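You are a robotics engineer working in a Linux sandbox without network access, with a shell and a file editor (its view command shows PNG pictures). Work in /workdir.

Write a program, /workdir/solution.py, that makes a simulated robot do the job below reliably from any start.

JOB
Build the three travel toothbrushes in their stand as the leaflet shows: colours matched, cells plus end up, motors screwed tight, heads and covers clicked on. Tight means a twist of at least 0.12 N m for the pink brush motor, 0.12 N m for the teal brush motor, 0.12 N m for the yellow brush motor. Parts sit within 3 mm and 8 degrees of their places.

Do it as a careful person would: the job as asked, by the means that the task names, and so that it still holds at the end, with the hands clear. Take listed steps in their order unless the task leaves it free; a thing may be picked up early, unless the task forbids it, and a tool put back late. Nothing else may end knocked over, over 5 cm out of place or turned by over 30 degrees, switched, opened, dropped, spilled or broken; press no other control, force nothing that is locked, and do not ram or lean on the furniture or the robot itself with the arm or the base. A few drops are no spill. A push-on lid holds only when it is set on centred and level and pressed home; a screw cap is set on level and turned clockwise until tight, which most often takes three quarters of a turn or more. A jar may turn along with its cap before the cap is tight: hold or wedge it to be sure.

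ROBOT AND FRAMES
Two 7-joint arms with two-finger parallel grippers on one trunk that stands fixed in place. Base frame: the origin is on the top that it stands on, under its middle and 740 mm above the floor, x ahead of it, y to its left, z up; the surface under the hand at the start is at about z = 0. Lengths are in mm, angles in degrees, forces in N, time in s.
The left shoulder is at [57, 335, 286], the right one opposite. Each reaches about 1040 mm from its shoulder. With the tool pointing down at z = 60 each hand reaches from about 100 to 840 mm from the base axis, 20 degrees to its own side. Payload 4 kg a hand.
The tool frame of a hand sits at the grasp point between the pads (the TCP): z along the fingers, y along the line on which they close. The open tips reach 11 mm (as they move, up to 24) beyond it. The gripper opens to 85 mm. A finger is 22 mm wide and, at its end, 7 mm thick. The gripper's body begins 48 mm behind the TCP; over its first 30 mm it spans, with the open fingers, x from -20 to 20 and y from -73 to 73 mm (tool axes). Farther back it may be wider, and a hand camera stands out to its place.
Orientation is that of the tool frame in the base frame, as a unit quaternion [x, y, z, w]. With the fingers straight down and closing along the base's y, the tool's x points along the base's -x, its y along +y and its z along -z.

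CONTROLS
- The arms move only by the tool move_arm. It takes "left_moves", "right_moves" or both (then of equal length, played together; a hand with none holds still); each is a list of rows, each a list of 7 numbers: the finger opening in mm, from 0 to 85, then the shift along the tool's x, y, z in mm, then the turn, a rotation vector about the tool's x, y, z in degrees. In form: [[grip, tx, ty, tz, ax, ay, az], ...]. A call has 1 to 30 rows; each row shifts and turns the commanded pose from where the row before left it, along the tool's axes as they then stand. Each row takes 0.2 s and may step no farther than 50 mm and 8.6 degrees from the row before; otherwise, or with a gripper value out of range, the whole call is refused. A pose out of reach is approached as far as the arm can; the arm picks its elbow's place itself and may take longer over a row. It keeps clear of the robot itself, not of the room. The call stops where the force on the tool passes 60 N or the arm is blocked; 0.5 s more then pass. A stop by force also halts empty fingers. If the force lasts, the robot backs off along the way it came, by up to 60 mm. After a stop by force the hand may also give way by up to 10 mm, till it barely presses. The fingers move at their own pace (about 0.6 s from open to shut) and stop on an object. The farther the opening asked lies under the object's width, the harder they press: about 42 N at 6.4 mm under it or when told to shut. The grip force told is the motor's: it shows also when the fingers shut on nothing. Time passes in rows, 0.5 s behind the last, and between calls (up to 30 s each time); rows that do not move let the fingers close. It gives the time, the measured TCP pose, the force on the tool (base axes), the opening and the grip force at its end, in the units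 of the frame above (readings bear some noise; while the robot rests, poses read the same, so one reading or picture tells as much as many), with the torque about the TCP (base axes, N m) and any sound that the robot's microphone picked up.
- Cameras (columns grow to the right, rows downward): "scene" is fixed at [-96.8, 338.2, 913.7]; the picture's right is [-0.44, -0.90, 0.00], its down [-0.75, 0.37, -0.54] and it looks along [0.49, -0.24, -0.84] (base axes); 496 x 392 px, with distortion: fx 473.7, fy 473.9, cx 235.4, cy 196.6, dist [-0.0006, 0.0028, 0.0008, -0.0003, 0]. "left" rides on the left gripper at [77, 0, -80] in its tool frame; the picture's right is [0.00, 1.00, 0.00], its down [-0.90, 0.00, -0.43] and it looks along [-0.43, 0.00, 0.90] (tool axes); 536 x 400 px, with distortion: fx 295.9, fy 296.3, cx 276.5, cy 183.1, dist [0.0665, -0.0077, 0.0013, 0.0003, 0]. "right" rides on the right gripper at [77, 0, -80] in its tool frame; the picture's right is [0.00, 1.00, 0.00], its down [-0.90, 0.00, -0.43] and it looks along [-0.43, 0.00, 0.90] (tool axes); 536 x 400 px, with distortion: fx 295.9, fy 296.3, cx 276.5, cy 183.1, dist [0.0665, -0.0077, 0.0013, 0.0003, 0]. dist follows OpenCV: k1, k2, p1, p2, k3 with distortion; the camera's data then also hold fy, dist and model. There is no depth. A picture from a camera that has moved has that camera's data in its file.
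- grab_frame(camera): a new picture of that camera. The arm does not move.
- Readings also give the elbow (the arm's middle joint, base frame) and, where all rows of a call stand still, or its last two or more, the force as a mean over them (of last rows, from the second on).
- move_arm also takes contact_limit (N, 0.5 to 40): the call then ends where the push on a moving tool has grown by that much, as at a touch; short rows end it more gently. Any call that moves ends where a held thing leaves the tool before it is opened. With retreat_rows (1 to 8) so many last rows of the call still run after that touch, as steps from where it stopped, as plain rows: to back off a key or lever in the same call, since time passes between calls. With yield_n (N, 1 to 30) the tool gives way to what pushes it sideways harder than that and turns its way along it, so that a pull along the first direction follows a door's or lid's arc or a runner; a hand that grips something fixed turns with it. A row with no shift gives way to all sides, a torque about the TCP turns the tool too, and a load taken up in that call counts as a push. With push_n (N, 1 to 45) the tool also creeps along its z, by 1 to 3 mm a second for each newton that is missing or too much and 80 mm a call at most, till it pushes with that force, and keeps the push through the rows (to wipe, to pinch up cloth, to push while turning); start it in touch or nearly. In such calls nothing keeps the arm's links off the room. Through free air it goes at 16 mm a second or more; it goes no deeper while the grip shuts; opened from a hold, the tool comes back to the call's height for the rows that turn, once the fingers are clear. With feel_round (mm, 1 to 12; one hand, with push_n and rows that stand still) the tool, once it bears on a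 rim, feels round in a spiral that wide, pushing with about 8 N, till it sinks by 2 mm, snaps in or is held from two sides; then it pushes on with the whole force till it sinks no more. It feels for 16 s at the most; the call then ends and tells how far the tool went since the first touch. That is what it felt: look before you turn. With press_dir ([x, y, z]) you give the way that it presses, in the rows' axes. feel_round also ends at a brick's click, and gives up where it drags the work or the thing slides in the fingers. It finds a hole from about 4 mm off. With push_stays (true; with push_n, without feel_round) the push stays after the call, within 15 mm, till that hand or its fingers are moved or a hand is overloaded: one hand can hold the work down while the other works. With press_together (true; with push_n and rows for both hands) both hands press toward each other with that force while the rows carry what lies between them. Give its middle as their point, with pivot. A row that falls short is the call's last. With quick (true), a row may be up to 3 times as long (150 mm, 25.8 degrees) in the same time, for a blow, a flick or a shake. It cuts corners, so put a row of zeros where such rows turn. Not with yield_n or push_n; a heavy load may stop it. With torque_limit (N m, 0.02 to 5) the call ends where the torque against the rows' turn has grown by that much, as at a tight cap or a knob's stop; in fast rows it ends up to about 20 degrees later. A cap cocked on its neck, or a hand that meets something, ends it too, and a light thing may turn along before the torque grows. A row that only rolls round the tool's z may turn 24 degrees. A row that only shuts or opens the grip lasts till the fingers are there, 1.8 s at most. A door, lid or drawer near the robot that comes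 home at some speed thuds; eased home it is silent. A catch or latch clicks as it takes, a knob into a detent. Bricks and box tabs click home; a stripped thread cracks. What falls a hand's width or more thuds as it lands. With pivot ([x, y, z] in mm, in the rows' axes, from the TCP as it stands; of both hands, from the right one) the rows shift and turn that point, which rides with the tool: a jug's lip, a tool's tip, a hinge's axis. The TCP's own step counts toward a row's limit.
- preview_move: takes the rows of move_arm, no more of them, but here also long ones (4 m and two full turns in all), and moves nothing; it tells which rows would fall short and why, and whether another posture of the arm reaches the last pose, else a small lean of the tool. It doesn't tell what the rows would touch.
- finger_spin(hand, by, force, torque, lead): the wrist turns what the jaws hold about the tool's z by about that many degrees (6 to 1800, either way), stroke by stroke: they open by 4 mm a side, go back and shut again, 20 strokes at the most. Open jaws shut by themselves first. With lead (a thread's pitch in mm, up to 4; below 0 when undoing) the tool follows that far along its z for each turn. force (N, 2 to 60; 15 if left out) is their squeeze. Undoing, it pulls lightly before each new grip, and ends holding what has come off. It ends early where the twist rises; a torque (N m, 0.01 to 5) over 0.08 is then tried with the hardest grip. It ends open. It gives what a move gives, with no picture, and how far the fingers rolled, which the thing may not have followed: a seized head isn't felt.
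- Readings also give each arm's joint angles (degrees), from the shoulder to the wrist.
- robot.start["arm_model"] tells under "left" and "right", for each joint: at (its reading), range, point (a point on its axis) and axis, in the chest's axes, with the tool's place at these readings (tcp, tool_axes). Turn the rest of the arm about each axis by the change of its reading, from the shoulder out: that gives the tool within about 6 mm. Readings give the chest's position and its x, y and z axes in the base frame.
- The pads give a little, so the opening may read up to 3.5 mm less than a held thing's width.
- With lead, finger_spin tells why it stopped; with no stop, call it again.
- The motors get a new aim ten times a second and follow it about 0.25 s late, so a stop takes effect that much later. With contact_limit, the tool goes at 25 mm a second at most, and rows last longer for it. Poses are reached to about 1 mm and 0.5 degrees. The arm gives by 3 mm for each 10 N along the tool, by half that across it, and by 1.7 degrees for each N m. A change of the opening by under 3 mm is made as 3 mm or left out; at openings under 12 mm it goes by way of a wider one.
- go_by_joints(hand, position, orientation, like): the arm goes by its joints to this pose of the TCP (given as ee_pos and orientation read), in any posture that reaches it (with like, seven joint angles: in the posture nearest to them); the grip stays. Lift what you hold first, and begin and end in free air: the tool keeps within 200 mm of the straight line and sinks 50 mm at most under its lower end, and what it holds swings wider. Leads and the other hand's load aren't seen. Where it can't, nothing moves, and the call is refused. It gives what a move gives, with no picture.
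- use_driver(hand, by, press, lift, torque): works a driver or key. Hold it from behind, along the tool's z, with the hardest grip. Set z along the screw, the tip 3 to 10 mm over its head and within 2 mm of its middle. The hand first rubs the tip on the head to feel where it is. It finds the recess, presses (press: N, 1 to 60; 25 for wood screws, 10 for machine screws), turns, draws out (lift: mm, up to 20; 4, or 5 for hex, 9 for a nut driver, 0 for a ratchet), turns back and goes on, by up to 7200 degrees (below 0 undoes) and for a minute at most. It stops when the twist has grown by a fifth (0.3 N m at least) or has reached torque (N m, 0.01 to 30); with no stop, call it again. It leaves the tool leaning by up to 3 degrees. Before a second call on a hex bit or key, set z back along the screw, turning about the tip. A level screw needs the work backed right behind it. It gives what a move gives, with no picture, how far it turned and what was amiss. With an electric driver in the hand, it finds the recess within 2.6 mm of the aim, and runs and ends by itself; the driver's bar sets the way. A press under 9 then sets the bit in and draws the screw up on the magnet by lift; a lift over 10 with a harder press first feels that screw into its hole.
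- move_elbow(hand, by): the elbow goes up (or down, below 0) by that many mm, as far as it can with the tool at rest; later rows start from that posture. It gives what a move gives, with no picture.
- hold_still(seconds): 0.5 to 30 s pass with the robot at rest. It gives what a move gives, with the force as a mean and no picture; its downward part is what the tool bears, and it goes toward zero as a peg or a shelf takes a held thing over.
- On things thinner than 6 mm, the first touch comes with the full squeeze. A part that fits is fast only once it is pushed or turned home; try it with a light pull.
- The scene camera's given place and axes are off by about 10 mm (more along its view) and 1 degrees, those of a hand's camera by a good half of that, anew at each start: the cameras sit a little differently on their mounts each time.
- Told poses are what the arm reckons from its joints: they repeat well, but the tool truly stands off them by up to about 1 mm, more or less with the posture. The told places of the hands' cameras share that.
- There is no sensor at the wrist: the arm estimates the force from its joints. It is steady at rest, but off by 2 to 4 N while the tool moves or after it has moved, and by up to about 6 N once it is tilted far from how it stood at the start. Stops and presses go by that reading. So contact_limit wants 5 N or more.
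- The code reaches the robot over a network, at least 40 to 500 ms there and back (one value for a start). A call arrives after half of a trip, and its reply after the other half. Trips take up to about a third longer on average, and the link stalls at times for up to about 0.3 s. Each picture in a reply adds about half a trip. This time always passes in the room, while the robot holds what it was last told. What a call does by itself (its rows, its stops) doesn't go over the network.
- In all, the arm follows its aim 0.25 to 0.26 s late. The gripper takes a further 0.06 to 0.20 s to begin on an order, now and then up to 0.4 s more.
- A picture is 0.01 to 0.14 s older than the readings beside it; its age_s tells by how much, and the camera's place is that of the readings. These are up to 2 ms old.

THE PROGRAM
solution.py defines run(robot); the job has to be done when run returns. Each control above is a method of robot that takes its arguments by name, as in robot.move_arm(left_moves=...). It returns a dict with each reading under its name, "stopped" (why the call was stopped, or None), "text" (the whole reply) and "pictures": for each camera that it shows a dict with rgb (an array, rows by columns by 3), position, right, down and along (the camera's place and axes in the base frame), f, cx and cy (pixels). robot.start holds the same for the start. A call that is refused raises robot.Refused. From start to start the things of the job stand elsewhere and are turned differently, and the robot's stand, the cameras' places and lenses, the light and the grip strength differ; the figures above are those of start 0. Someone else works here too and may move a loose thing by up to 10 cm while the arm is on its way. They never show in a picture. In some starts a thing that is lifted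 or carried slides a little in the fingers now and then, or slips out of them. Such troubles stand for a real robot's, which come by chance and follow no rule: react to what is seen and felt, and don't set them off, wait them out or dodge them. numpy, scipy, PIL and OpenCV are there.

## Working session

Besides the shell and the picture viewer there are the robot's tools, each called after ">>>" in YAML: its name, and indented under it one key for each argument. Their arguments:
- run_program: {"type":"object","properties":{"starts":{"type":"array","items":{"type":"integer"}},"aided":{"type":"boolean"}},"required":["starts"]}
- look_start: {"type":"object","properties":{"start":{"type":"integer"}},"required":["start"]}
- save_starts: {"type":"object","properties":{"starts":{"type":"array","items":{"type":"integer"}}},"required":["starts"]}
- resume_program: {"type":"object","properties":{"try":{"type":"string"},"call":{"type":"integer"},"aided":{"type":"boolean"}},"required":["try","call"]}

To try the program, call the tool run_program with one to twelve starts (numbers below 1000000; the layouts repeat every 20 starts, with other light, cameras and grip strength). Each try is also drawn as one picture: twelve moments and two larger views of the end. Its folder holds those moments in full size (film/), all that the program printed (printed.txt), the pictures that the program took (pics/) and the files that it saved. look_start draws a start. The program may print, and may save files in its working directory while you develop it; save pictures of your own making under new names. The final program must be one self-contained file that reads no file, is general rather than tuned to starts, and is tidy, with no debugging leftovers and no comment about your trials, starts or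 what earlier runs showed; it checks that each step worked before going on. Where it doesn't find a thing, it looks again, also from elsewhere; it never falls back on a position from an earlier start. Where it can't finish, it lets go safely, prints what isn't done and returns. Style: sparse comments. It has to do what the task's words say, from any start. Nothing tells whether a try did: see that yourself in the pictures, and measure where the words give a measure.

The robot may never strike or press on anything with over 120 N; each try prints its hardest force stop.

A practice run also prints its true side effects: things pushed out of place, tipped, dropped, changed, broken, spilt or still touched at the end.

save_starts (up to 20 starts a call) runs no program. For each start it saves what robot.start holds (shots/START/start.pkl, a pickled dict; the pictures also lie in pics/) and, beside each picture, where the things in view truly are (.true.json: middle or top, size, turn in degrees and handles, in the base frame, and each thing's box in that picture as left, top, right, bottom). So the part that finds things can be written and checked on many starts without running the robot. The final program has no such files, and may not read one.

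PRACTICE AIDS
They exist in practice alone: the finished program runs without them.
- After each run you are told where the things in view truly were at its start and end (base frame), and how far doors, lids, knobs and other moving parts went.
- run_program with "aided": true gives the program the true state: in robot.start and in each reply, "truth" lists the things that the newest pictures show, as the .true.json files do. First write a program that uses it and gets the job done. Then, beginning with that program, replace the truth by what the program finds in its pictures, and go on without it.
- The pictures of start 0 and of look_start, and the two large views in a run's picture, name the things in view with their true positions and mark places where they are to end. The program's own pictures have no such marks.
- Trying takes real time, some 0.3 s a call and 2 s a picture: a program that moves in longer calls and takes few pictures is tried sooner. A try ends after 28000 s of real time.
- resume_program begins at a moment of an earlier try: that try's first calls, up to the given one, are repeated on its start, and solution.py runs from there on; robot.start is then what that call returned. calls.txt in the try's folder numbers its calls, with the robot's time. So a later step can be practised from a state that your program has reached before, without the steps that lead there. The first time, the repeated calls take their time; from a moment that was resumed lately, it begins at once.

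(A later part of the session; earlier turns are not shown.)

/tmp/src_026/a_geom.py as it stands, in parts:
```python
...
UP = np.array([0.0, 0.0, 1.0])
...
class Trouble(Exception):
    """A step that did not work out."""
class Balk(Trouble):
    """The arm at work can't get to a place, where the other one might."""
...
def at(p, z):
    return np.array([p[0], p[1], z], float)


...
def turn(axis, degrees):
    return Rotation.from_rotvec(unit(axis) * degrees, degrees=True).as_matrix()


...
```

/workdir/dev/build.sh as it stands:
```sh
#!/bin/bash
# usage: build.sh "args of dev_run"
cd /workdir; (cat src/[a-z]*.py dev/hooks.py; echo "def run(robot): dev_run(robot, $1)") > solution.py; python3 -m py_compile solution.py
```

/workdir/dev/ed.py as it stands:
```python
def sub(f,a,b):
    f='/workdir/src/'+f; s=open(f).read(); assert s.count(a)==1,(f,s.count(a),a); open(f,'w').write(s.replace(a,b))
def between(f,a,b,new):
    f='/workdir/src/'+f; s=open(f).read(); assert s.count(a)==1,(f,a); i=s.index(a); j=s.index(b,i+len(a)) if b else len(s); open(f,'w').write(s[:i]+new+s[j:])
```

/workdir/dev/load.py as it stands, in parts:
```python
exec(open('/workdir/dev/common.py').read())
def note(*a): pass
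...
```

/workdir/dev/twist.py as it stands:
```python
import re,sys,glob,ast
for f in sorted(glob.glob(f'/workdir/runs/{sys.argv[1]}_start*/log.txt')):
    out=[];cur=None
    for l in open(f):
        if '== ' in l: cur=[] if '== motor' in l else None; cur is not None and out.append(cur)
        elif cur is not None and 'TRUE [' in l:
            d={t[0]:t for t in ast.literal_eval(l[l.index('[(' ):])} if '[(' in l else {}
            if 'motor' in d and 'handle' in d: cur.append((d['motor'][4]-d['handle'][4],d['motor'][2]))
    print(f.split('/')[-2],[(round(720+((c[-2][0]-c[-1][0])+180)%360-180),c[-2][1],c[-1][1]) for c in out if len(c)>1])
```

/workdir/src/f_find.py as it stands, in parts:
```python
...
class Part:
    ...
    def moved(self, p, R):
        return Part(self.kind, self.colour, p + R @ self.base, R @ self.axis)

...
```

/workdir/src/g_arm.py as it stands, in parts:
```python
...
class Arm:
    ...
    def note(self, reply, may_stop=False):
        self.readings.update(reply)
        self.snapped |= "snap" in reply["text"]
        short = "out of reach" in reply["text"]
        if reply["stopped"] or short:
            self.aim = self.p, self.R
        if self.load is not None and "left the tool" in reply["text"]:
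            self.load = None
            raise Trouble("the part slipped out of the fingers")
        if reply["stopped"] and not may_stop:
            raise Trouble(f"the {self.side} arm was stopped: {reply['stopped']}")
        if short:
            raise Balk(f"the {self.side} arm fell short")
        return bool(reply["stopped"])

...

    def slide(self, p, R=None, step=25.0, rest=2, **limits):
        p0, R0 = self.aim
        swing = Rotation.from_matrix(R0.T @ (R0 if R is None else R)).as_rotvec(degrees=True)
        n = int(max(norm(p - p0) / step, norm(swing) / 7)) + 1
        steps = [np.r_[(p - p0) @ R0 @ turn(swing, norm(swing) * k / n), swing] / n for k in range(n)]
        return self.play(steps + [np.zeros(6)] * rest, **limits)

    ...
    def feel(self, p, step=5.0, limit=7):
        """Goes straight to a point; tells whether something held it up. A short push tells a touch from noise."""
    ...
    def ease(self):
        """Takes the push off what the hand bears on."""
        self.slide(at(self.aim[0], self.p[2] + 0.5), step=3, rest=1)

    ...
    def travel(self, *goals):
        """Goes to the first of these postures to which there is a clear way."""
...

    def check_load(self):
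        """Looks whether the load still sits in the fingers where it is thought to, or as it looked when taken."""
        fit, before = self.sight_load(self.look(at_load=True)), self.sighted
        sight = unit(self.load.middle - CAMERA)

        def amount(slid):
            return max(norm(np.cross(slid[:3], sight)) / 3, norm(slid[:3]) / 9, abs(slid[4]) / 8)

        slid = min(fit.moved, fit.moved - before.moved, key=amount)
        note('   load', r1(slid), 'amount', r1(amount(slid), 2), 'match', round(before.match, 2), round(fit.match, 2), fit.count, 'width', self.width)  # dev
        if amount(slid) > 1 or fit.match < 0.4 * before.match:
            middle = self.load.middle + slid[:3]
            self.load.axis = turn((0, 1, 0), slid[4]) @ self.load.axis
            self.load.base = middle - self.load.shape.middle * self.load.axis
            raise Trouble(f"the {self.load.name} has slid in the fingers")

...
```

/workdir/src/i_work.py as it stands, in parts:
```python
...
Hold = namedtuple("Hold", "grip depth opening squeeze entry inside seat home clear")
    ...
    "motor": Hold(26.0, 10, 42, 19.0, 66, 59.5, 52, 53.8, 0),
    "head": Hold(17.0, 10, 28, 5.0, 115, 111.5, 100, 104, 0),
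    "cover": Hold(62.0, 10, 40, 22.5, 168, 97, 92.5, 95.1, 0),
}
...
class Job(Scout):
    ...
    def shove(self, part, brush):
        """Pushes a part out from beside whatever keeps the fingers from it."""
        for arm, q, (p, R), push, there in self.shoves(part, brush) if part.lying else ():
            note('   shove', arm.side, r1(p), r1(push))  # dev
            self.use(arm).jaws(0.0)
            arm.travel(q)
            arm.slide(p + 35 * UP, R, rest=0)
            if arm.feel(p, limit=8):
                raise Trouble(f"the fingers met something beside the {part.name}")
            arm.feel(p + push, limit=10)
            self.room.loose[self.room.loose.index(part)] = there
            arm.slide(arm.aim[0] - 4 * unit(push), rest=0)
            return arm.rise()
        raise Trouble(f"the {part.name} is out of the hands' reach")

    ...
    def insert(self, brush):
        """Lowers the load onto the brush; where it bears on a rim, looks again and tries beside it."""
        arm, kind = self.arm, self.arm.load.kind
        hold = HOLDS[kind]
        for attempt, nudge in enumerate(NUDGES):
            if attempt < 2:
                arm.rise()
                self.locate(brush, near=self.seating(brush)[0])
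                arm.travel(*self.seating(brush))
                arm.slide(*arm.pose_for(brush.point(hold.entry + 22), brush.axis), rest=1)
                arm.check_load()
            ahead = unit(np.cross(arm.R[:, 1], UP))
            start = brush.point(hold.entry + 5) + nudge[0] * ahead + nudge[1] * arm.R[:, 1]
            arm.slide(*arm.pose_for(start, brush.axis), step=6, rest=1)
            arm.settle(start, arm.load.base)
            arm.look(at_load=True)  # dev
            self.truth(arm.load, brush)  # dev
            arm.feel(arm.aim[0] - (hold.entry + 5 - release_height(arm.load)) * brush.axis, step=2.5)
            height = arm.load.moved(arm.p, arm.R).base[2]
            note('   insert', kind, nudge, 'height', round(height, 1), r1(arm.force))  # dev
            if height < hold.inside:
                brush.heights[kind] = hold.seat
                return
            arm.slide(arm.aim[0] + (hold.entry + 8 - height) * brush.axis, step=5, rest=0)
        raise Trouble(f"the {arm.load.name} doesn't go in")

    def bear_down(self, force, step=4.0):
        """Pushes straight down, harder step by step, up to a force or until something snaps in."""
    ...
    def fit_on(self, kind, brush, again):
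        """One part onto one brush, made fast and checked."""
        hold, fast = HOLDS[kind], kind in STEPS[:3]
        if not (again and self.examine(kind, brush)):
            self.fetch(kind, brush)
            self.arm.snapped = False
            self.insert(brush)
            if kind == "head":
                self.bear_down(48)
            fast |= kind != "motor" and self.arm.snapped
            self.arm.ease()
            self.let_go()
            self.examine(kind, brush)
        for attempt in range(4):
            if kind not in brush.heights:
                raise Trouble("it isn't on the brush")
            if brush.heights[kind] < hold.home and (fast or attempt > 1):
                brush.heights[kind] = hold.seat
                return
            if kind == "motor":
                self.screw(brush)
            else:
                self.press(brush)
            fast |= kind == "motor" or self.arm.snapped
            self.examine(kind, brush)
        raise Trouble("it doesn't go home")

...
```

```bash
cd /workdir && cp -r src /tmp/src_028 && cat > /tmp/e1.py <<'EOF'
import sys; sys.path.insert(0,'/workdir/dev')
from ed import *
sub('g_arm.py', '''        self.slide(at(self.aim[0], self.p[2] + 0.5), step=3, rest=1)''', '''        self.slide(self.p + 0.5 * UP, step=3, rest=1)''')
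sub('g_arm.py', '''def slide(self, p, R=None, step=25.0,''', '''def slide(self, p, R=None, step=16.0,''')
sub('g_arm.py', '''            raise Trouble(f"the {self.side} arm was stopped: {reply['stopped']}")''', '''            raise Balk(f"the {self.side} arm was stopped: {reply['stopped']}")''')
sub('g_arm.py', '''    def check_load(self):
        """Looks whether the load still sits in the fingers where it is thought to, or as it looked when taken."""''', '''    def check_load(self, adjust):
        """Looks whether the load still sits in the fingers where it is thought to, or as it looked when taken.

        A small difference may be the picture's fault, and is taken over only with adjust.
        """''')
sub('g_arm.py', '''        if amount(slid) > 1 or fit.match < 0.4 * before.match:
            middle = self.load.middle + slid[:3]
            self.load.axis = turn((0, 1, 0), slid[4]) @ self.load.axis
            self.load.base = middle - self.load.shape.middle * self.load.axis
            raise''', '''        askew = amount(slid) > 1 or fit.match < 0.4 * before.match
        if askew or adjust:
            middle = self.load.middle + slid[:3]
            self.load.axis = turn((0, 1, 0), slid[4]) @ self.load.axis
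            self.load.base = middle - self.load.shape.middle * self.load.axis
        if askew:
            raise''')
sub('i_work.py', '''                arm.check_load()''', '''                arm.check_load(adjust=attempt > 0)''')
sub('i_work.py', '''Hold(17.0, 10, 28, 5.0, 115, 111.5, 100, 104, 0)''', '''Hold(17.0, 10, 36, 5.0, 115, 112.5, 100, 104, 0)''')
sub('i_work.py', '''Hold(62.0, 10, 40, 22.5, 168, 97, 92.5, 95.1, 0)''', '''Hold(62.0, 10, 40, 22.5, 168, 108, 92.5, 95.1, 0)''')
sub('i_work.py', '''            height = arm.load.moved(arm.p, arm.R).base[2]
''', '''            if kind == "head":
                self.bear_down(14)
            height = arm.load.moved(arm.p, arm.R).base[2]
''')
sub('i_work.py', '''        arm.travel(q)
        arm.slide(p + 35 * UP, R, rest=0)
        arm.feel(p - 2 * UP)
        arm.ease()''', '''        arm.travel(q)
        arm.slide(at(p, arm.aim[0][2]), R, rest=0)
        arm.feel(p - 2 * UP)
        arm.ease()''')
EOF
python3 /tmp/e1.py && grep -n "insert(brush)" -A8 src/i_work.py | tail -14; sed -n '/== head/,$p' runs/028_start100/log.txt | cut -c1-170 | head -60
```

```text
425:            self.insert(brush)
426-            if kind == "head":
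427-                self.bear_down(48)
428-            fast |= kind != "motor" and self.arm.snapped
429-            self.arm.ease()
430-            self.let_go()
431-            self.examine(kind, brush)
432-        for attempt in range(4):
433-            if kind not in brush.heights:
[1495|89|834] == head teal brush
[1495|89|834]   plan teal head right 1.5 True
[1508|90|842]    refind teal head [116.9, 22.0, 26.9] [0.0, -0.0, 1.0] 1.0 0.54
[1518|90|849]    at grasp [0.3, 0.5, 0.0] 1.0 0.59 lean 14.9
[1520|90|850]    width 12.4 38.0
[1532|91|859]    measure teal brush [436.4, 71.7, 115.2] [-0.2, -0.1] 0.84 301
[1534|91|862]    load [0.3, 0.1, -0.7, 0.1, 0.6, -0.0, 0.0] amount 0.08 match 0.61 0.63 59 width 12.4
[1536|91|864]    TRUE load off (tool) [-0.3, -0.1, 0.4] tilt 0 vs 0.2
[1536|91|864]    TRUE [('handle', [-0.7, 0.2], 4.0, 0, 103.0), ('cell', [-0.7, -0.8], 8.0, 0, -112.0), ('ring', [-0.6, -0.8], 48.0, 0, 179.0), ('motor', [-0.5, 0.3], 52.0
[1540|91|866]    felt [440.4, 72.2, 141.2] [0.3, -0.5, -0.2] [1.8, -2.7, 3.5]
[1540|91|866]    insert head (0, 0) height 109.1 [1.8, -2.7, 3.5]
[1541|91|867]    push [441.5, 72.7, 140.9] [0.8, -2.6, 9.2]
[1542|91|868]    push [441.0, 72.3, 137.5] [0.6, -1.3, 12.1]
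[1544|91|869]    push [441.3, 72.3, 137.1] [-0.2, -1.2, 16.3]
[1545|91|870]    push [441.0, 72.4, 136.0] [0.6, -1.7, 22.0]
[1547|91|871]    push [441.4, 72.5, 135.4] [0.7, -1.2, 26.5]
[1548|91|872] call move_arm ['heard: snap']
[1548|91|872]    push [440.5, 71.8, 130.3] [2.9, -0.9, 22.8]
[1561|92|881]    measure teal brush [436.2, 70.4, 168.1] [-0.2, -0.6] 0.85 282
[1561|92|881]    gauge head 99.8 0.96 52
[1561|92|881]    TRUE [('handle', [0.5, -0.8], 4.0, 0, 103.0), ('cell', [0.5, -0.8], 8.0, 0, -112.0), ('ring', [-0.5, -0.6], 48.0, 0, 179.0), ('motor', [0.6, -0.3], 52.0,
[1561|92|881] checkpoint 881
[1561|92|881] == head yellow brush
[1561|93|881]   plan yellow head right 1.3 True
[1573|93|888]    refind yellow head [231.9, 36.8, 27.3] [-0.0, -0.0, 1.0] 1.0 0.47
[1586|94|896]    at grasp [0.7, 0.3, -0.1] 0.86 0.41 lean 0.3
[1588|94|897]    width 11.9 30.9
[1601|95|907]    measure yellow brush [507.6, 67.9, 114.7] [0.6, 0.6] 0.94 291
[1604|95|910]    load [1.2, 0.1, -1.7, 0.0, 1.7, -0.0, 0.0] amount 0.23 match 0.56 0.47 57 width 11.9
[1605|95|912]    TRUE load off (tool) [-70.6, -3.6, 20.8] tilt 1 vs 0.6
[1605|95|912]    TRUE [('cell', [0.3, 0.9], 8.0, 0, -60.0), ('ring', [0.1, 0.7], 48.0, 0, -163.0), ('handle', [0.3, 0.9], 4.0, 0, 122.0)]
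[1609|95|914]    felt [507.4, 68.4, 139.1] [0.1, 0.1, -0.1] [3.2, -2.9, 3.6]
[1609|95|914]    insert head (0, 0) height 108.6 [3.2, -2.9, 3.6]
[1610|95|915]    push [507.4, 68.8, 136.9] [4.1, -3.4, 5.9]
[1612|95|916]    push [508.2, 69.1, 136.0] [2.9, -3.1, 9.7]
[1613|95|917]    push [508.2, 69.1, 135.2] [2.9, -3.0, 14.1]
[1614|95|918]    push [507.7, 68.6, 133.3] [1.4, -3.4, 15.2]
[1616|95|919] call move_arm ['heard: snap']
[1616|95|919]    push [508.3, 68.8, 130.0] [2.4, -2.1, 17.9]
[1630|95|929]    measure yellow brush [505.7, 65.9, 167.8] [-0.4, -0.5] 0.85 268
[1630|95|929]    gauge head 100.6 1.0 72
[1630|95|929]    TRUE [('cell', [-0.7, -0.0], 8.0, 0, -59.0), ('ring', [-0.5, 0.1], 48.0, 0, -163.0), ('handle', [-0.7, -0.0], 4.0, 0, 122.0)]
[1630|95|929] checkpoint 929
[1630|95|929] == head pink brush
[1630|96|929]   plan pink head right 1.4 True
[1646|97|937]    refind pink head [174.8, 29.1, 27.5] [-0.0, 0.0, 1.0] 1.0 0.52
[1659|98|945]    at grasp [0.4, -0.8, -0.1] 0.96 0.37 lean 0.1
[1660|98|946]    width 12.4 36.5
[1671|99|955]    measure pink brush [366.1, 75.2, 115.1] [-0.5, -0.7] 0.85 288
[1674|99|958]    load [-0.2, 0.2, -0.5, 0.0, 0.1, 0.0, 0.0] amount 0.17 match 0.33 0.49 57 width 12.4
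[1676|99|960]    TRUE load off (tool) [0.1, -0.0, -0.2] tilt 0 vs 0.7
[1676|99|960]    TRUE [('handle', [-0.8, -0.2], 4.0, 0, -105.0), ('ring', [-0.7, 0.0], 48.0, 0, -148.0), ('cell', [-0.8, -0.2], 8.0, 0, 14.0), ('motor', [-0.4, 0.4], 52.0
[1679|99|962]    felt [365.8, 75.1, 139.7] [0.3, 0.2, -0.4] [3.2, 1.1, 4.0]
[1679|99|962]    insert head (0, 0) height 108.4 [3.2, 1.1, 4.0]
[1681|99|963]    push [367.0, 76.2, 137.4] [1.6, 0.6, 7.5]
[1682|99|964]    push [367.0, 76.2, 136.9] [1.8, -0.6, 11.0]
[1684|99|965]    push [367.0, 75.9, 135.6] [1.9, -1.3, 15.1]
[1685|99|966]    push [366.7, 76.4, 135.1] [2.1, -3.5, 19.8]
[1686|99|967] call move_arm ['heard: snap']
[1686|99|967]    push [366.4, 76.0, 131.2] [0.9, -2.1, 20.6]
```

```bash
cd /workdir && cat > /tmp/e2.py <<'EOF'
import sys; sys.path.insert(0,'/workdir/dev')
from ed import *
sub('i_work.py', '''            arm.slide(arm.aim[0] + (hold.entry + 8 - height) * brush.axis, step=5, rest=0)''', '''            arm.ease()
            arm.slide(arm.aim[0] + (hold.entry + 8 - height) * brush.axis, step=5, rest=0)''')
EOF
python3 /tmp/e2.py && dev/build.sh "" && du -sh runs && df -h /workdir | tail -1
```

```text
4.7G	runs
/dev/vda        252G  6.5G   75G   8% /
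```

>>> run_program:
  starts: [120,125,124,103,109,110,111,112,113]
  aided: true

```text
start 120: the program ran to its end; ended at 2181 s after 1269 calls; force stops 0; side effects: none; picture: runs/029_start120/film.png
truly, at the start (base frame, mm): stone toothbrush stand middle [438.0, 72.0, 12.0], turned -4.0 degrees; pink brush handle middle [448.0, -1.0, 29.0], turned -146.0 degrees; battery cell middle [650.0, 126.0, 25.0], turned -50.0 degrees; black seal ring middle [718.0, 16.0, 19.0], turned 180.0 degrees; teal brush handle middle [481.0, -85.0, 29.0], turned 86.0 degrees; battery cell middle [646.0, -24.0, 33.0], turned 38.0 degrees; black seal ring middle [660.0, 16.0, 19.0], turned 180.0 degrees; yellow brush handle middle [748.0, 94.0, 29.0], turned 164.0 degrees; battery cell middle [589.0, 146.0, 25.0], turned -99.0 degrees; black seal ring middle [602.0, 16.0, 19.0], turned 180.0 degrees; pink brush motor middle [221.0, 206.0, 13.0], turned 139.0 degrees; pink brush head middle [174.0, 29.0, 42.0], turned -173.0 degrees; pink brush cover middle [320.0, -32.0, 13.0], turned 78.0 degrees; teal brush motor middle [111.0, 159.0, 13.0], turned -26.0 degrees; teal brush head middle [117.0, 22.0, 42.0], turned -173.0 degrees; teal brush cover middle [406.0, -56.0, 13.0], turned -7.0 degrees
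truly, at the end (base frame, mm): stone toothbrush stand middle [440.0, 73.0, 12.0], turned -4.0 degrees; pink brush handle middle [370.0, 78.0, 33.0], turned -158.0 degrees; black seal ring middle [369.0, 79.0, 50.0], turned 122.0 degrees; teal brush handle middle [440.0, 73.0, 33.0], turned 106.0 degrees; black seal ring middle [510.0, 69.0, 50.0], turned -163.0 degrees; yellow brush handle middle [510.0, 68.0, 33.0], turned 122.0 degrees; black seal ring middle [440.0, 73.0, 50.0], turned -178.0 degrees; pink brush motor middle [370.0, 78.0, 83.0], turned 156.0 degrees; pink brush head middle [370.0, 78.0, 134.0], turned 172.0 degrees; pink brush cover middle [370.0, 78.0, 134.0], turned -94.0 degrees; teal brush motor middle [440.0, 73.0, 83.0], turned -121.0 degrees; teal brush head middle [440.0, 73.0, 134.0], turned 154.0 degrees; teal brush cover middle [440.0, 73.0, 134.0], turned -104.0 degrees; yellow brush motor middle [510.0, 68.0, 83.0], turned 62.0 degrees; yellow brush head middle [510.0, 68.0, 134.0], turned 173.0 degrees; yellow brush cover middle [510.0, 68.0, 134.0], turned -80.0 degrees
yellow brush, cover: the yellow cover isn't between the fingers
DONE

start 125: the program ran to its end; ended at 2980 s after 1479 calls; force stops 0; side effects: none; picture: runs/029_start125/film.png
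truly, at the start (base frame, mm): stone toothbrush stand middle [447.0, 81.0, 12.0], turned -109.0 degrees; pink brush handle middle [292.0, 110.0, 29.0], turned 166.0 degrees; battery cell middle [262.0, 381.0, 25.0], turned -148.0 degrees; black seal ring middle [387.0, 354.0, 19.0], turned -82.0 degrees; teal brush handle middle [244.0, 153.0, 29.0], turned 73.0 degrees; battery cell middle [233.0, 339.0, 25.0], turned 153.0 degrees; black seal ring middle [396.0, 297.0, 19.0], turned -82.0 degrees; yellow brush handle middle [250.0, 453.0, 29.0], turned 167.0 degrees; battery cell middle [208.0, 210.0, 25.0], turned -155.0 degrees; black seal ring middle [404.0, 239.0, 19.0], turned -82.0 degrees; pink brush motor middle [112.0, 41.0, 13.0], turned 6.0 degrees; pink brush head middle [326.0, -220.0, 42.0], turned -73.0 degrees; pink brush cover middle [482.0, -244.0, 13.0], turned 22.0 degrees; teal brush motor middle [270.0, 224.0, 13.0], turned -22.0 degrees; teal brush head middle [343.0, -275.0, 42.0], turned -73.0 degrees; teal brush cover middle [111.0, -117.0, 13.0], turned -137.0 degrees
truly, at the end (base frame, mm): stone toothbrush stand middle [447.0, 82.0, 12.0], turned -109.0 degrees; pink brush handle middle [470.0, 149.0, 33.0], turned 164.0 degrees; black seal ring middle [470.0, 149.0, 50.0], turned -139.0 degrees; teal brush handle middle [448.0, 82.0, 33.0], turned 50.0 degrees; black seal ring middle [425.0, 15.0, 50.0], turned -143.0 degrees; yellow brush handle middle [425.0, 15.0, 33.0], turned 95.0 degrees; black seal ring middle [448.0, 82.0, 50.0], turned -133.0 degrees; pink brush motor middle [470.0, 149.0, 83.0], turned 134.0 degrees; pink brush head middle [470.0, 148.0, 134.0], turned -26.0 degrees; pink brush cover middle [470.0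, 149.0, 134.0], turned 87.0 degrees; teal brush motor middle [448.0, 82.0, 83.0], turned 141.0 degrees; teal brush head middle [448.0, 81.0, 134.0], turned -42.0 degrees; teal brush cover middle [448.0, 82.0, 134.0], turned 73.0 degrees; yellow brush motor middle [425.0, 15.0, 83.0], turned -123.0 degrees; yellow brush head middle [425.0, 15.0, 134.0], turned 63.0 degrees; yellow brush cover middle [425.0, 15.0, 134.0], turned -139.0 degrees
yellow brush, cell: the part slipped out of the fingers
yellow brush, head: the yellow head has slid in the fingers
pink brush, cover: the part slipped out of the fingers
DONE

start 124: the program ran to its end; ended at 1939 s after 1171 calls; force stops 0; side effects: none; picture: runs/029_start124/film.png
truly, at the start (base frame, mm): stone toothbrush stand middle [329.0, 93.0, 12.0], turned -101.0 degrees; pink brush handle middle [545.0, 185.0, 29.0], turned -48.0 degrees; battery cell middle [728.0, 170.0, 25.0], turned 77.0 degrees; black seal ring middle [722.0, 40.0, 19.0], turned 175.0 degrees; teal brush handle middle [656.0, 118.0, 29.0], turned 143.0 degrees; battery cell middle [590.0, -94.0, 25.0], turned -133.0 degrees; black seal ring middle [665.0, 45.0, 19.0], turned 175.0 degrees; yellow brush handle middle [490.0, 27.0, 29.0], turned 12.0 degrees; battery cell middle [353.0, -95.0, 25.0], turned 135.0 degrees; black seal ring middle [607.0, 49.0, 19.0], turned 175.0 degrees; pink brush head middle [156.0, 31.0, 42.0], turned 178.0 degrees; pink brush cover middle [7.0, 121.0, 13.0], turned -136.0 degrees; teal brush motor middle [271.0, -107.0, 13.0], turned 140.0 degrees; teal brush head middle [98.0, 33.0, 42.0], turned 178.0 degrees; teal brush cover middle [504.0, -74.0, 13.0], turned 84.0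 degrees; yellow brush motor middle [234.0, 114.0, 13.0], turned -76.0 degrees
truly, at the end (base frame, mm): stone toothbrush stand middle [331.0, 92.0, 12.0], turned -101.0 degrees; pink brush handle middle [344.0, 160.0, 33.0], turned -116.0 degrees; black seal ring middle [345.0, 161.0, 50.0], turned -147.0 degrees; teal brush handle middle [331.0, 91.0, 33.0], turned 102.0 degrees; black seal ring middle [331.0, 91.0, 50.0], turned 147.0 degrees; yellow brush handle middle [318.0, 23.0, 33.0], turned -37.0 degrees; black seal ring middle [318.0, 23.0, 50.0], turned 171.0 degrees; pink brush motor middle [344.0, 160.0, 83.0], turned 40.0 degrees; pink brush head middle [344.0, 160.0, 134.0], turned -174.0 degrees; pink brush cover middle [344.0, 160.0, 134.0], turned 45.0 degrees; teal brush motor middle [331.0, 91.0, 83.0], turned -105.0 degrees; teal brush head middle [331.0, 92.0, 135.0], turned -146.0 degrees; teal brush cover middle [331.0, 91.0, 134.0], turned -22.0 degrees; yellow brush motor middle [318.0, 23.0, 83.0], turned -5.0 degrees; yellow brush head middle [318.0, 23.0, 134.0], turned 178.0 degrees; yellow brush cover middle [318.0, 23.0, 134.0], turned -120.0 degrees
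DONE

start 103: the program ran to its end; ended at 2458 s after 1221 calls; force stops 0; side effects: none; picture: runs/029_start103/film.png
truly, at the start (base frame, mm): stone toothbrush stand middle [365.0, -114.0, 12.0], turned 0.0 degrees; pink brush handle middle [-46.0, -131.0, 29.0], turned 94.0 degrees; battery cell middle [128.0, 167.0, 25.0], turned 80.0 degrees; black seal ring middle [94.0, -98.0, 19.0], turned 1.0 degrees; teal brush handle middle [413.0, 113.0, 29.0], turned -8.0 degrees; battery cell middle [172.0, -38.0, 33.0], turned 159.0 degrees; black seal ring middle [152.0, -97.0, 19.0], turned 1.0 degrees; yellow brush handle middle [525.0, -192.0, 29.0], turned -78.0 degrees; battery cell middle [371.0, 46.0, 25.0], turned 142.0 degrees; black seal ring middle [210.0, -95.0, 19.0], turned 1.0 degrees; pink brush motor middle [594.0, -109.0, 13.0], turned 168.0 degrees; pink brush head middle [646.0, -26.0, 42.0], turned 1.0 degrees; pink brush cover middle [649.0, -113.0, 13.0], turned 49.0 degrees; teal brush motor middle [795.0, 81.0, 13.0], turned -161.0 degrees; teal brush head middle [704.0, -25.0, 42.0], turned 1.0 degrees; teal brush cover middle [646.0, -208.0, 13.0], turned 16.0 degrees
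truly, at the end (base frame, mm): stone toothbrush stand middle [367.0, -115.0, 12.0], turned 1.0 degrees; pink brush handle middle [298.0, -115.0, 33.0], turned 175.0 degrees; battery cell middle [438.0, -113.0, 33.0], turned 46.0 degrees; black seal ring middle [437.0, -112.0, 50.0], turned 25.0 degrees; teal brush handle middle [368.0, -115.0, 33.0], turned -49.0 degrees; black seal ring middle [298.0, -115.0, 50.0], turned 22.0 degrees; yellow brush handle middle [438.0, -113.0, 33.0], turned -63.0 degrees; black seal ring middle [368.0, -114.0, 50.0], turned 36.0 degrees; pink brush motor middle [298.0, -115.0, 83.0], turned -144.0 degrees; pink brush head middle [298.0, -115.0, 134.0], turned 15.0 degrees; pink brush cover middle [298.0, -115.0, 134.0], turned -142.0 degrees; teal brush motor middle [368.0, -115.0, 83.0], turned 33.0 degrees; teal brush head middle [368.0, -115.0, 134.0], turned 16.0 degrees; teal brush cover middle [368.0, -115.0, 134.0], turned 91.0 degrees; yellow brush motor middle [438.0, -113.0, 83.0], turned -50.0 degrees; yellow brush head middle [438.0, -113.0, 134.0], turned 0.0 degrees
DONE

start 109: the program ran to its end; ended at 2516 s after 1295 calls; force stops 0; side effects: none; picture: runs/029_start109/film.png
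truly, at the start (base frame, mm): stone toothbrush stand middle [405.0, 32.0, 12.0], turned 177.0 degrees; pink brush handle middle [444.0, -78.0, 29.0], turned -132.0 degrees; battery cell middle [810.0, 3.0, 25.0], turned -30.0 degrees; black seal ring middle [704.0, -20.0, 19.0], turned -178.0 degrees; teal brush handle middle [652.0, 301.0, 29.0], turned 152.0 degrees; battery cell middle [639.0, 151.0, 25.0], turned 5.0 degrees; black seal ring middle [646.0, -22.0, 19.0], turned -178.0 degrees; yellow brush handle middle [582.0, 116.0, 29.0], turned -141.0 degrees; battery cell middle [518.0, 130.0, 25.0], turned -95.0 degrees; black seal ring middle [588.0, -24.0, 19.0], turned -178.0 degrees; pink brush motor middle [336.0, 182.0, 13.0], turned -102.0 degrees; pink brush head middle [173.0, -17.0, 42.0], turned 170.0 degrees; pink brush cover middle [55.0, -102.0, 13.0], turned 156.0 degrees; teal brush motor middle [181.0, 190.0, 13.0], turned 158.0 degrees; teal brush head middle [116.0, -7.0, 42.0], turned 170.0 degrees; teal brush cover middle [174.0, 71.0, 13.0], turned 42.0 degrees
truly, at the end (base frame, mm): stone toothbrush stand middle [406.0, 33.0, 12.0], turned 176.0 degrees; pink brush handle middle [476.0, 28.0, 33.0], turned -115.0 degrees; teal brush handle middle [407.0, 34.0, 33.0], turned 114.0 degrees; black seal ring middle [476.0, 28.0, 50.0], turned -159.0 degrees; yellow brush handle middle [337.0, 37.0, 33.0], turned -173.0 degrees; black seal ring middle [406.0, 33.0, 50.0], turned 172.0 degrees; pink brush motor middle [476.0, 28.0, 83.0], turned 45.0 degrees; pink brush head middle [476.0, 28.0, 134.0], turned 146.0 degrees; pink brush cover middle [476.0, 28.0, 134.0], turned 68.0 degrees; teal brush motor middle [407.0, 34.0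, 83.0], turned 147.0 degrees; teal brush head middle [407.0, 34.0, 134.0], turned 156.0 degrees; teal brush cover middle [407.0, 34.0, 134.0], turned -168.0 degrees; yellow brush motor middle [337.0, 37.0, 83.0], turned 119.0 degrees; yellow brush head middle [337.0, 37.0, 134.0], turned -172.0 degrees; yellow brush cover middle [337.0, 37.0, 134.0], turned 82.0 degrees
teal brush, cover: the teal cover isn't between the fingers
DONE

start 110: the program ran to its end; ended at 2213 s after 1277 calls; force stops 0; side effects: none; picture: runs/029_start110/film.png
truly, at the start (base frame, mm): stone toothbrush stand middle [237.0, 5.0, 12.0], turned -102.0 degrees; pink brush handle middle [313.0, 381.0, 29.0], turned -130.0 degrees; battery cell middle [188.0, 323.0, 25.0], turned -78.0 degrees; black seal ring middle [334.0, 268.0, 19.0], turned -90.0 degrees; teal brush handle middle [475.0, 129.0, 29.0], turned -178.0 degrees; battery cell middle [280.0, 218.0, 25.0], turned 159.0 degrees; black seal ring middle [334.0, 210.0, 19.0], turned -90.0 degrees; yellow brush handle middle [483.0, -37.0, 29.0], turned 1.0 degrees; battery cell middle [370.0, 11.0, 25.0], turned -14.0 degrees; black seal ring middle [334.0, 152.0, 19.0], turned -90.0 degrees; pink brush motor middle [188.0, -356.0, 13.0], turned 80.0 degrees; pink brush head middle [315.0, -306.0, 42.0], turned -91.0 degrees; pink brush cover middle [433.0, -151.0, 13.0], turned -87.0 degrees; teal brush motor middle [406.0, -52.0, 13.0], turned 131.0 degrees; teal brush head middle [313.0, -364.0, 42.0], turned -91.0 degrees; teal brush cover middle [57.0, -128.0, 13.0], turned -174.0 degrees
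truly, at the end (base frame, mm): stone toothbrush stand middle [239.0, 6.0, 12.0], turned -102.0 degrees; pink brush handle middle [254.0, 75.0, 33.0], turned -142.0 degrees; teal brush handle middle [239.0, 6.0, 33.0], turned -114.0 degrees; black seal ring middle [240.0, 6.0, 50.0], turned -36.0 degrees; yellow brush handle middle [226.0, -62.0, 33.0], turned -23.0 degrees; black seal ring middle [254.0, 76.0, 50.0], turned -88.0 degrees; pink brush motor middle [254.0, 75.0, 83.0], turned 0.0 degrees; pink brush head middle [254.0, 75.0, 134.0], turned -62.0 degrees; pink brush cover middle [254.0, 75.0, 134.0], turned 163.0 degrees; teal brush motor middle [239.0, 6.0, 83.0], turned -6.0 degrees; teal brush cover middle [239.0, 6.0, 134.0], turned -12.0 degrees; yellow brush motor middle [226.0, -62.0, 83.0], turned -31.0 degrees; yellow brush cover middle [226.0, -62.0, 134.0], turned -13.0 degrees
teal brush, handle: the part slipped out of the fingers
pink brush, cell: the cell has slid in the fingers
DONE

start 111: the program ran to its end; ended at 2515 s after 1339 calls; force stops 0; side effects: none; picture: runs/029_start111/film.png
truly, at the start (base frame, mm): stone toothbrush stand middle [434.0, 27.0, 12.0], turned -92.0 degrees; pink brush handle middle [657.0, 263.0, 29.0], turned 52.0 degrees; battery cell middle [768.0, -8.0, 33.0], turned -133.0 degrees; black seal ring middle [725.0, 16.0, 19.0], turned -145.0 degrees; teal brush handle middle [544.0, 34.0, 29.0], turned 110.0 degrees; battery cell middle [669.0, 98.0, 25.0], turned -37.0 degrees; black seal ring middle [678.0, -17.0, 19.0], turned -145.0 degrees; yellow brush handle middle [750.0, 98.0, 29.0], turned 146.0 degrees; battery cell middle [503.0, -34.0, 25.0], turned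 44.0 degrees; black seal ring middle [630.0, -50.0, 19.0], turned -145.0 degrees; pink brush motor middle [317.0, -12.0, 13.0], turned -110.0 degrees; pink brush head middle [160.0, 16.0, 42.0], turned -180.0 degrees; pink brush cover middle [15.0, 124.0, 13.0], turned 10.0 degrees; teal brush motor middle [305.0, -106.0, 13.0], turned -83.0 degrees; teal brush head middle [102.0, 16.0, 42.0], turned -180.0 degrees; teal brush cover middle [5.0, -153.0, 13.0], turned 169.0 degrees
truly, at the end (base frame, mm): stone toothbrush stand middle [436.0, 27.0, 12.0], turned -93.0 degrees; pink brush handle middle [440.0, 97.0, 33.0], turned 42.0 degrees; black seal ring middle [440.0, 98.0, 50.0], turned -171.0 degrees; teal brush handle middle [436.0, 27.0, 33.0], turned 108.0 degrees; black seal ring middle [437.0, 27.0, 50.0], turned -166.0 degrees; yellow brush handle middle [434.0, -44.0, 33.0], turned 164.0 degrees; black seal ring middle [433.0, -44.0, 50.0], turned -175.0 degrees; pink brush motor middle [440.0, 97.0, 83.0], turned 60.0 degrees; pink brush head middle [440.0, 97.0, 134.0], turned -135.0 degrees; pink brush cover middle [440.0, 97.0, 134.0], turned 150.0 degrees; teal brush motor middle [436.0, 27.0, 83.0], turned 51.0 degrees; teal brush head middle [436.0, 27.0, 134.0], turned -91.0 degrees; teal brush cover middle [436.0, 27.0, 134.0], turned 169.0 degrees; yellow brush motor middle [434.0, -44.0, 83.0], turned 151.0 degrees; yellow brush head middle [433.0, -44.0, 134.0], turned -120.0 degrees; yellow brush cover middle [434.0, -44.0, 134.0], turned -129.0 degrees
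yellow brush, motor: the part slipped out of the fingers
pink brush, head: the part slipped out of the fingers
DONE

start 112: the program ran to its end; ended at 2159 s after 1207 calls; force stops 0; side effects: none; picture: runs/029_start112/film.png
truly, at the start (base frame, mm): stone toothbrush stand middle [423.0, -6.0, 12.0], turned -16.0 degrees; pink brush handle middle [434.0, 131.0, 29.0], turned 75.0 degrees; battery cell middle [688.0, 94.0, 25.0], turned 65.0 degrees; black seal ring middle [725.0, 32.0, 19.0], turned -178.0 degrees; teal brush handle middle [831.0, 14.0, 29.0], turned 143.0 degrees; battery cell middle [596.0, -104.0, 25.0], turned 118.0 degrees; black seal ring middle [667.0, 30.0, 19.0], turned -178.0 degrees; yellow brush handle middle [448.0, -123.0, 29.0], turned 54.0 degrees; battery cell middle [580.0, 103.0, 25.0], turned -44.0 degrees; black seal ring middle [609.0, 28.0, 19.0], turned -178.0 degrees; pink brush motor middle [214.0, 103.0, 13.0], turned 92.0 degrees; pink brush head middle [180.0, 5.0, 42.0], turned -178.0 degrees; pink brush cover middle [331.0, 224.0, 13.0], turned -82.0 degrees; teal brush motor middle [365.0, 114.0, 13.0], turned -155.0 degrees; teal brush head middle [122.0, 4.0, 42.0], turned -178.0 degrees; teal brush cover middle [79.0, -129.0, 13.0], turned -5.0 degrees
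truly, at the end (base frame, mm): stone toothbrush stand middle [425.0, -5.0, 12.0], turned -16.0 degrees; pink brush handle middle [358.0, 15.0, 33.0], turned 62.0 degrees; black seal ring middle [358.0, 15.0, 50.0], turned -145.0 degrees; teal brush handle middle [426.0, -5.0, 33.0], turned 21.0 degrees; black seal ring middle [493.0, -24.0, 50.0], turned 165.0 degrees; yellow brush handle middle [493.0, -24.0, 33.0], turned 55.0 degrees; black seal ring middle [425.0, -4.0, 50.0], turned 179.0 degrees; pink brush motor middle [358.0, 15.0, 83.0], turned 134.0 degrees; pink brush head middle [358.0, 15.0, 134.0], turned -179.0 degrees; pink brush cover middle [358.0, 15.0, 134.0], turned 78.0 degrees; teal brush motor middle [426.0, -5.0, 83.0], turned 55.0 degrees; teal brush head middle [426.0, -5.0, 135.0], turned 135.0 degrees; teal brush cover middle [426.0, -5.0, 134.0], turned -120.0 degrees; yellow brush motor middle [493.0, -24.0, 83.0], turned 60.0 degrees; yellow brush head middle [493.0, -24.0, 134.0], turned 168.0 degrees; yellow brush cover middle [493.0, -24.0, 134.0], turned 60.0 degrees
DONE

start 113: the program ran to its end; ended at 2037 s after 1143 calls; force stops 0; side effects: none; picture: runs/029_start113/film.png
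truly, at the start (base frame, mm): stone toothbrush stand middle [401.0, 24.0, 12.0], turned -100.0 degrees; pink brush handle middle [224.0, -2.0, 29.0], turned 83.0 degrees; battery cell middle [61.0, -120.0, 25.0], turned -59.0 degrees; black seal ring middle [173.0, 61.0, 19.0], turned 1.0 degrees; teal brush handle middle [258.0, -68.0, 29.0], turned 133.0 degrees; battery cell middle [161.0, 13.0, 25.0], turned 180.0 degrees; black seal ring middle [231.0, 62.0, 19.0], turned 1.0 degrees; yellow brush handle middle [287.0, -139.0, 29.0], turned -27.0 degrees; battery cell middle [309.0, 7.0, 25.0], turned 112.0 degrees; black seal ring middle [289.0, 62.0, 19.0], turned 1.0 degrees; pink brush motor middle [535.0, -83.0, 13.0], turned 77.0 degrees; pink brush head middle [667.0, 63.0, 42.0], turned 15.0 degrees; pink brush cover middle [406.0, -284.0, 13.0], turned -12.0 degrees; teal brush motor middle [524.0, 42.0, 13.0], turned -69.0 degrees; teal brush head middle [723.0, 79.0, 42.0], turned 15.0 degrees; teal brush cover middle [635.0, -87.0, 13.0], turned 67.0 degrees
truly, at the end (base frame, mm): stone toothbrush stand middle [402.0, 23.0, 12.0], turned -101.0 degrees; pink brush handle middle [415.0, 92.0, 33.0], turned 126.0 degrees; black seal ring middle [415.0, 92.0, 50.0], turned -32.0 degrees; teal brush handle middle [403.0, 22.0, 33.0], turned 156.0 degrees; black seal ring middle [391.0, -47.0, 50.0], turned -41.0 degrees; yellow brush handle middle [390.0, -46.0, 33.0], turned -2.0 degrees; black seal ring middle [403.0, 21.0, 50.0], turned -9.0 degrees; pink brush motor middle [415.0, 92.0, 83.0], turned 21.0 degrees; pink brush head middle [415.0, 92.0, 134.0], turned 30.0 degrees; pink brush cover middle [415.0, 92.0, 134.0], turned 136.0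 degrees; teal brush motor middle [403.0, 22.0, 83.0], turned 124.0 degrees; teal brush head middle [403.0, 22.0, 134.0], turned -1.0 degrees; teal brush cover middle [403.0, 22.0, 134.0], turned 178.0 degrees; yellow brush motor middle [390.0, -46.0, 83.0], turned -143.0 degrees; yellow brush head middle [390.0, -46.0, 134.0], turned -14.0 degrees; yellow brush cover middle [390.0, -46.0, 134.0], turned -127.0 degrees
DONE
```

```bash
cd /workdir && python3 dev/twist.py 029; for s in 120 125 124 103 109 110 111 112 113; do echo "--- $s"; grep -E '!!|REFUSED|set down|shove|search|thud|call' runs/029_start$s/log.txt | grep -v -E "heard: snap|contact_limit|push on the tool|grown" | cut -c1-170; done
```

```text
029_start103 [(725, 56.0, 52.0), (723, 56.0, 52.0)]
029_start109 [(724, 56.0, 52.0), (725, 56.0, 52.0)]
029_start110 [(723, 56.0, 52.0), (724, 56.0, 52.0)]
029_start111 [(723, 56.0, 52.0), (725, 56.0, 52.0)]
029_start112 [(723, 56.0, 52.0), (724, 56.0, 52.0)]
029_start113 [(722, 56.0, 52.0), (727, 56.0, 52.0)]
029_start120 [(723, 56.0, 52.0), (725, 56.0, 52.0)]
029_start124 [(725, 56.0, 52.0), (724, 56.0, 52.0)]
029_start125 [(723, 56.0, 52.0), (724, 56.0, 52.0)]
--- 120
[200|29|84] search: boards 2 missing [] weak []
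[1244|79|712]    set down 3.4 [439.7, 240.0, 27.2]
[1827|105|1070]    set down 4.0 [440.0, 236.6, 27.0]
[1886|106|1093] !! yellow brush, cover: the yellow cover isn't between the fingers
[2051|118|1191]    set down 3.9 [440.0, 236.5, 26.9]
[2173|121|1265] !! DONE
--- 125
[219|27|85] search: boards 2 missing [] weak [('teal motor', np.float64(0.56))]
[600|44|277] call move_arm ['heard: thud', 'stopped in row 6 (right hand): the held thing left the tool; the commanded pose is now the measured one']
[600|44|277] !! yellow brush, cell: the part slipped out of the fingers
[834|62|387] search: boards 2 missing [] weak []
[2157|102|1064] !! yellow brush, head: the yellow head has slid in the fingers
[2159|102|1065]    set down 1.0 [285.0, 118.6, 33.7]
[2526|120|1267]    set down 4.2 [279.9, 119.9, 27.1]
[2704|130|1354]    set down 4.4 [279.4, 119.0, 27.0]
[2720|130|1358] call move_arm ['stopped in row 16 (left hand): the held thing left the tool; the commanded pose is now the measured one']
[2720|130|1358] !! pink brush, cover: the part slipped out of the fingers
[2845|135|1412] search: boards 2 missing [] weak []
[2970|138|1475] !! DONE
--- 124
[181|29|85] search: boards 2 missing [] weak [('yellow motor', np.float64(0.51))]
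[983|74|590]    set down 3.6 [600.0, 240.4, 26.9]
[1814|111|1103]    set down 4.2 [440.0, -44.2, 27.8]
[1929|115|1167] !! DONE
--- 103
[207|28|83] search: boards 2 missing [] weak []
[1244|74|612]    set down 3.7 [443.7, -273.6, 26.5]
[2088|101|1029]    set down 3.7 [439.6, -279.8, 27.1]
[2446|112|1217] !! DONE
--- 109
[215|27|84] search: boards 2 missing [] weak [('yellow cover', np.float64(0.54)), ('yellow motor', np.float64(0.47))]
[643|50|321] REFUSED go_by_joints it found no way there; nothing moved
[947|71|491]    set down 3.5 [559.7, 160.0, 27.7]
[1478|87|749]    set down 3.1 [439.9, 200.2, 27.4]
[1984|104|1027] !! teal brush, cover: the teal cover isn't between the fingers
[2171|114|1125]    set down 4.0 [440.0, 196.1, 27.0]
[2376|122|1223]    set down 3.5 [460.6, 200.0, 28.0]
[2506|126|1291] !! DONE
--- 110
[185|26|84] search: boards 2 missing [] weak []
[230|28|102] call move_arm ['stopped in row 4 (left hand): the held thing left the tool; the commanded pose is now the measured one']
[230|28|102] !! teal brush, handle: the part slipped out of the fingers
[320|42|153] search: boards 2 missing [] weak []
[733|66|407] !! pink brush, cell: the cell has slid in the fingers
[735|66|409]    set down 0.5 [524.2, -280.7, 64.8]
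[1239|91|708] REFUSED go_by_joints it found no way there; nothing moved
[2202|122|1272] !! DONE
--- 111
[207|27|84] search: boards 2 missing [] weak []
[1110|70|597]    set down 3.4 [597.9, 123.6, 28.5]
[1118|70|599] call go_by_joints ['heard: thud', 'stopped (right hand): the held thing left the tool; the commanded pose is now the measured one']
[1118|70|599] !! yellow brush, motor: the part slipped out of the fingers
[1219|81|653] search: boards 2 missing [] weak []
[1258|86|671]    set down 3.2 [600.0, 120.3, 26.5]
[1917|106|1021] call go_by_joints ['stopped (left hand): the held thing left the tool; the commanded pose is now the measured one']
[1917|106|1021] !! pink brush, head: the part slipped out of the fingers
[2030|112|1073] search: boards 2 missing [] weak []
[2149|121|1138]    set down 3.4 [601.7, 122.9, 26.9]
[2505|131|1335] !! DONE
--- 112
[201|27|84] search: boards 2 missing [] weak []
[264|29|103] REFUSED go_by_joints it found no way there; nothing moved
[2149|99|1203] !! DONE
--- 113
[202|28|83] search: boards 2 missing [] weak []
[2030|102|1140] !! DONE
```

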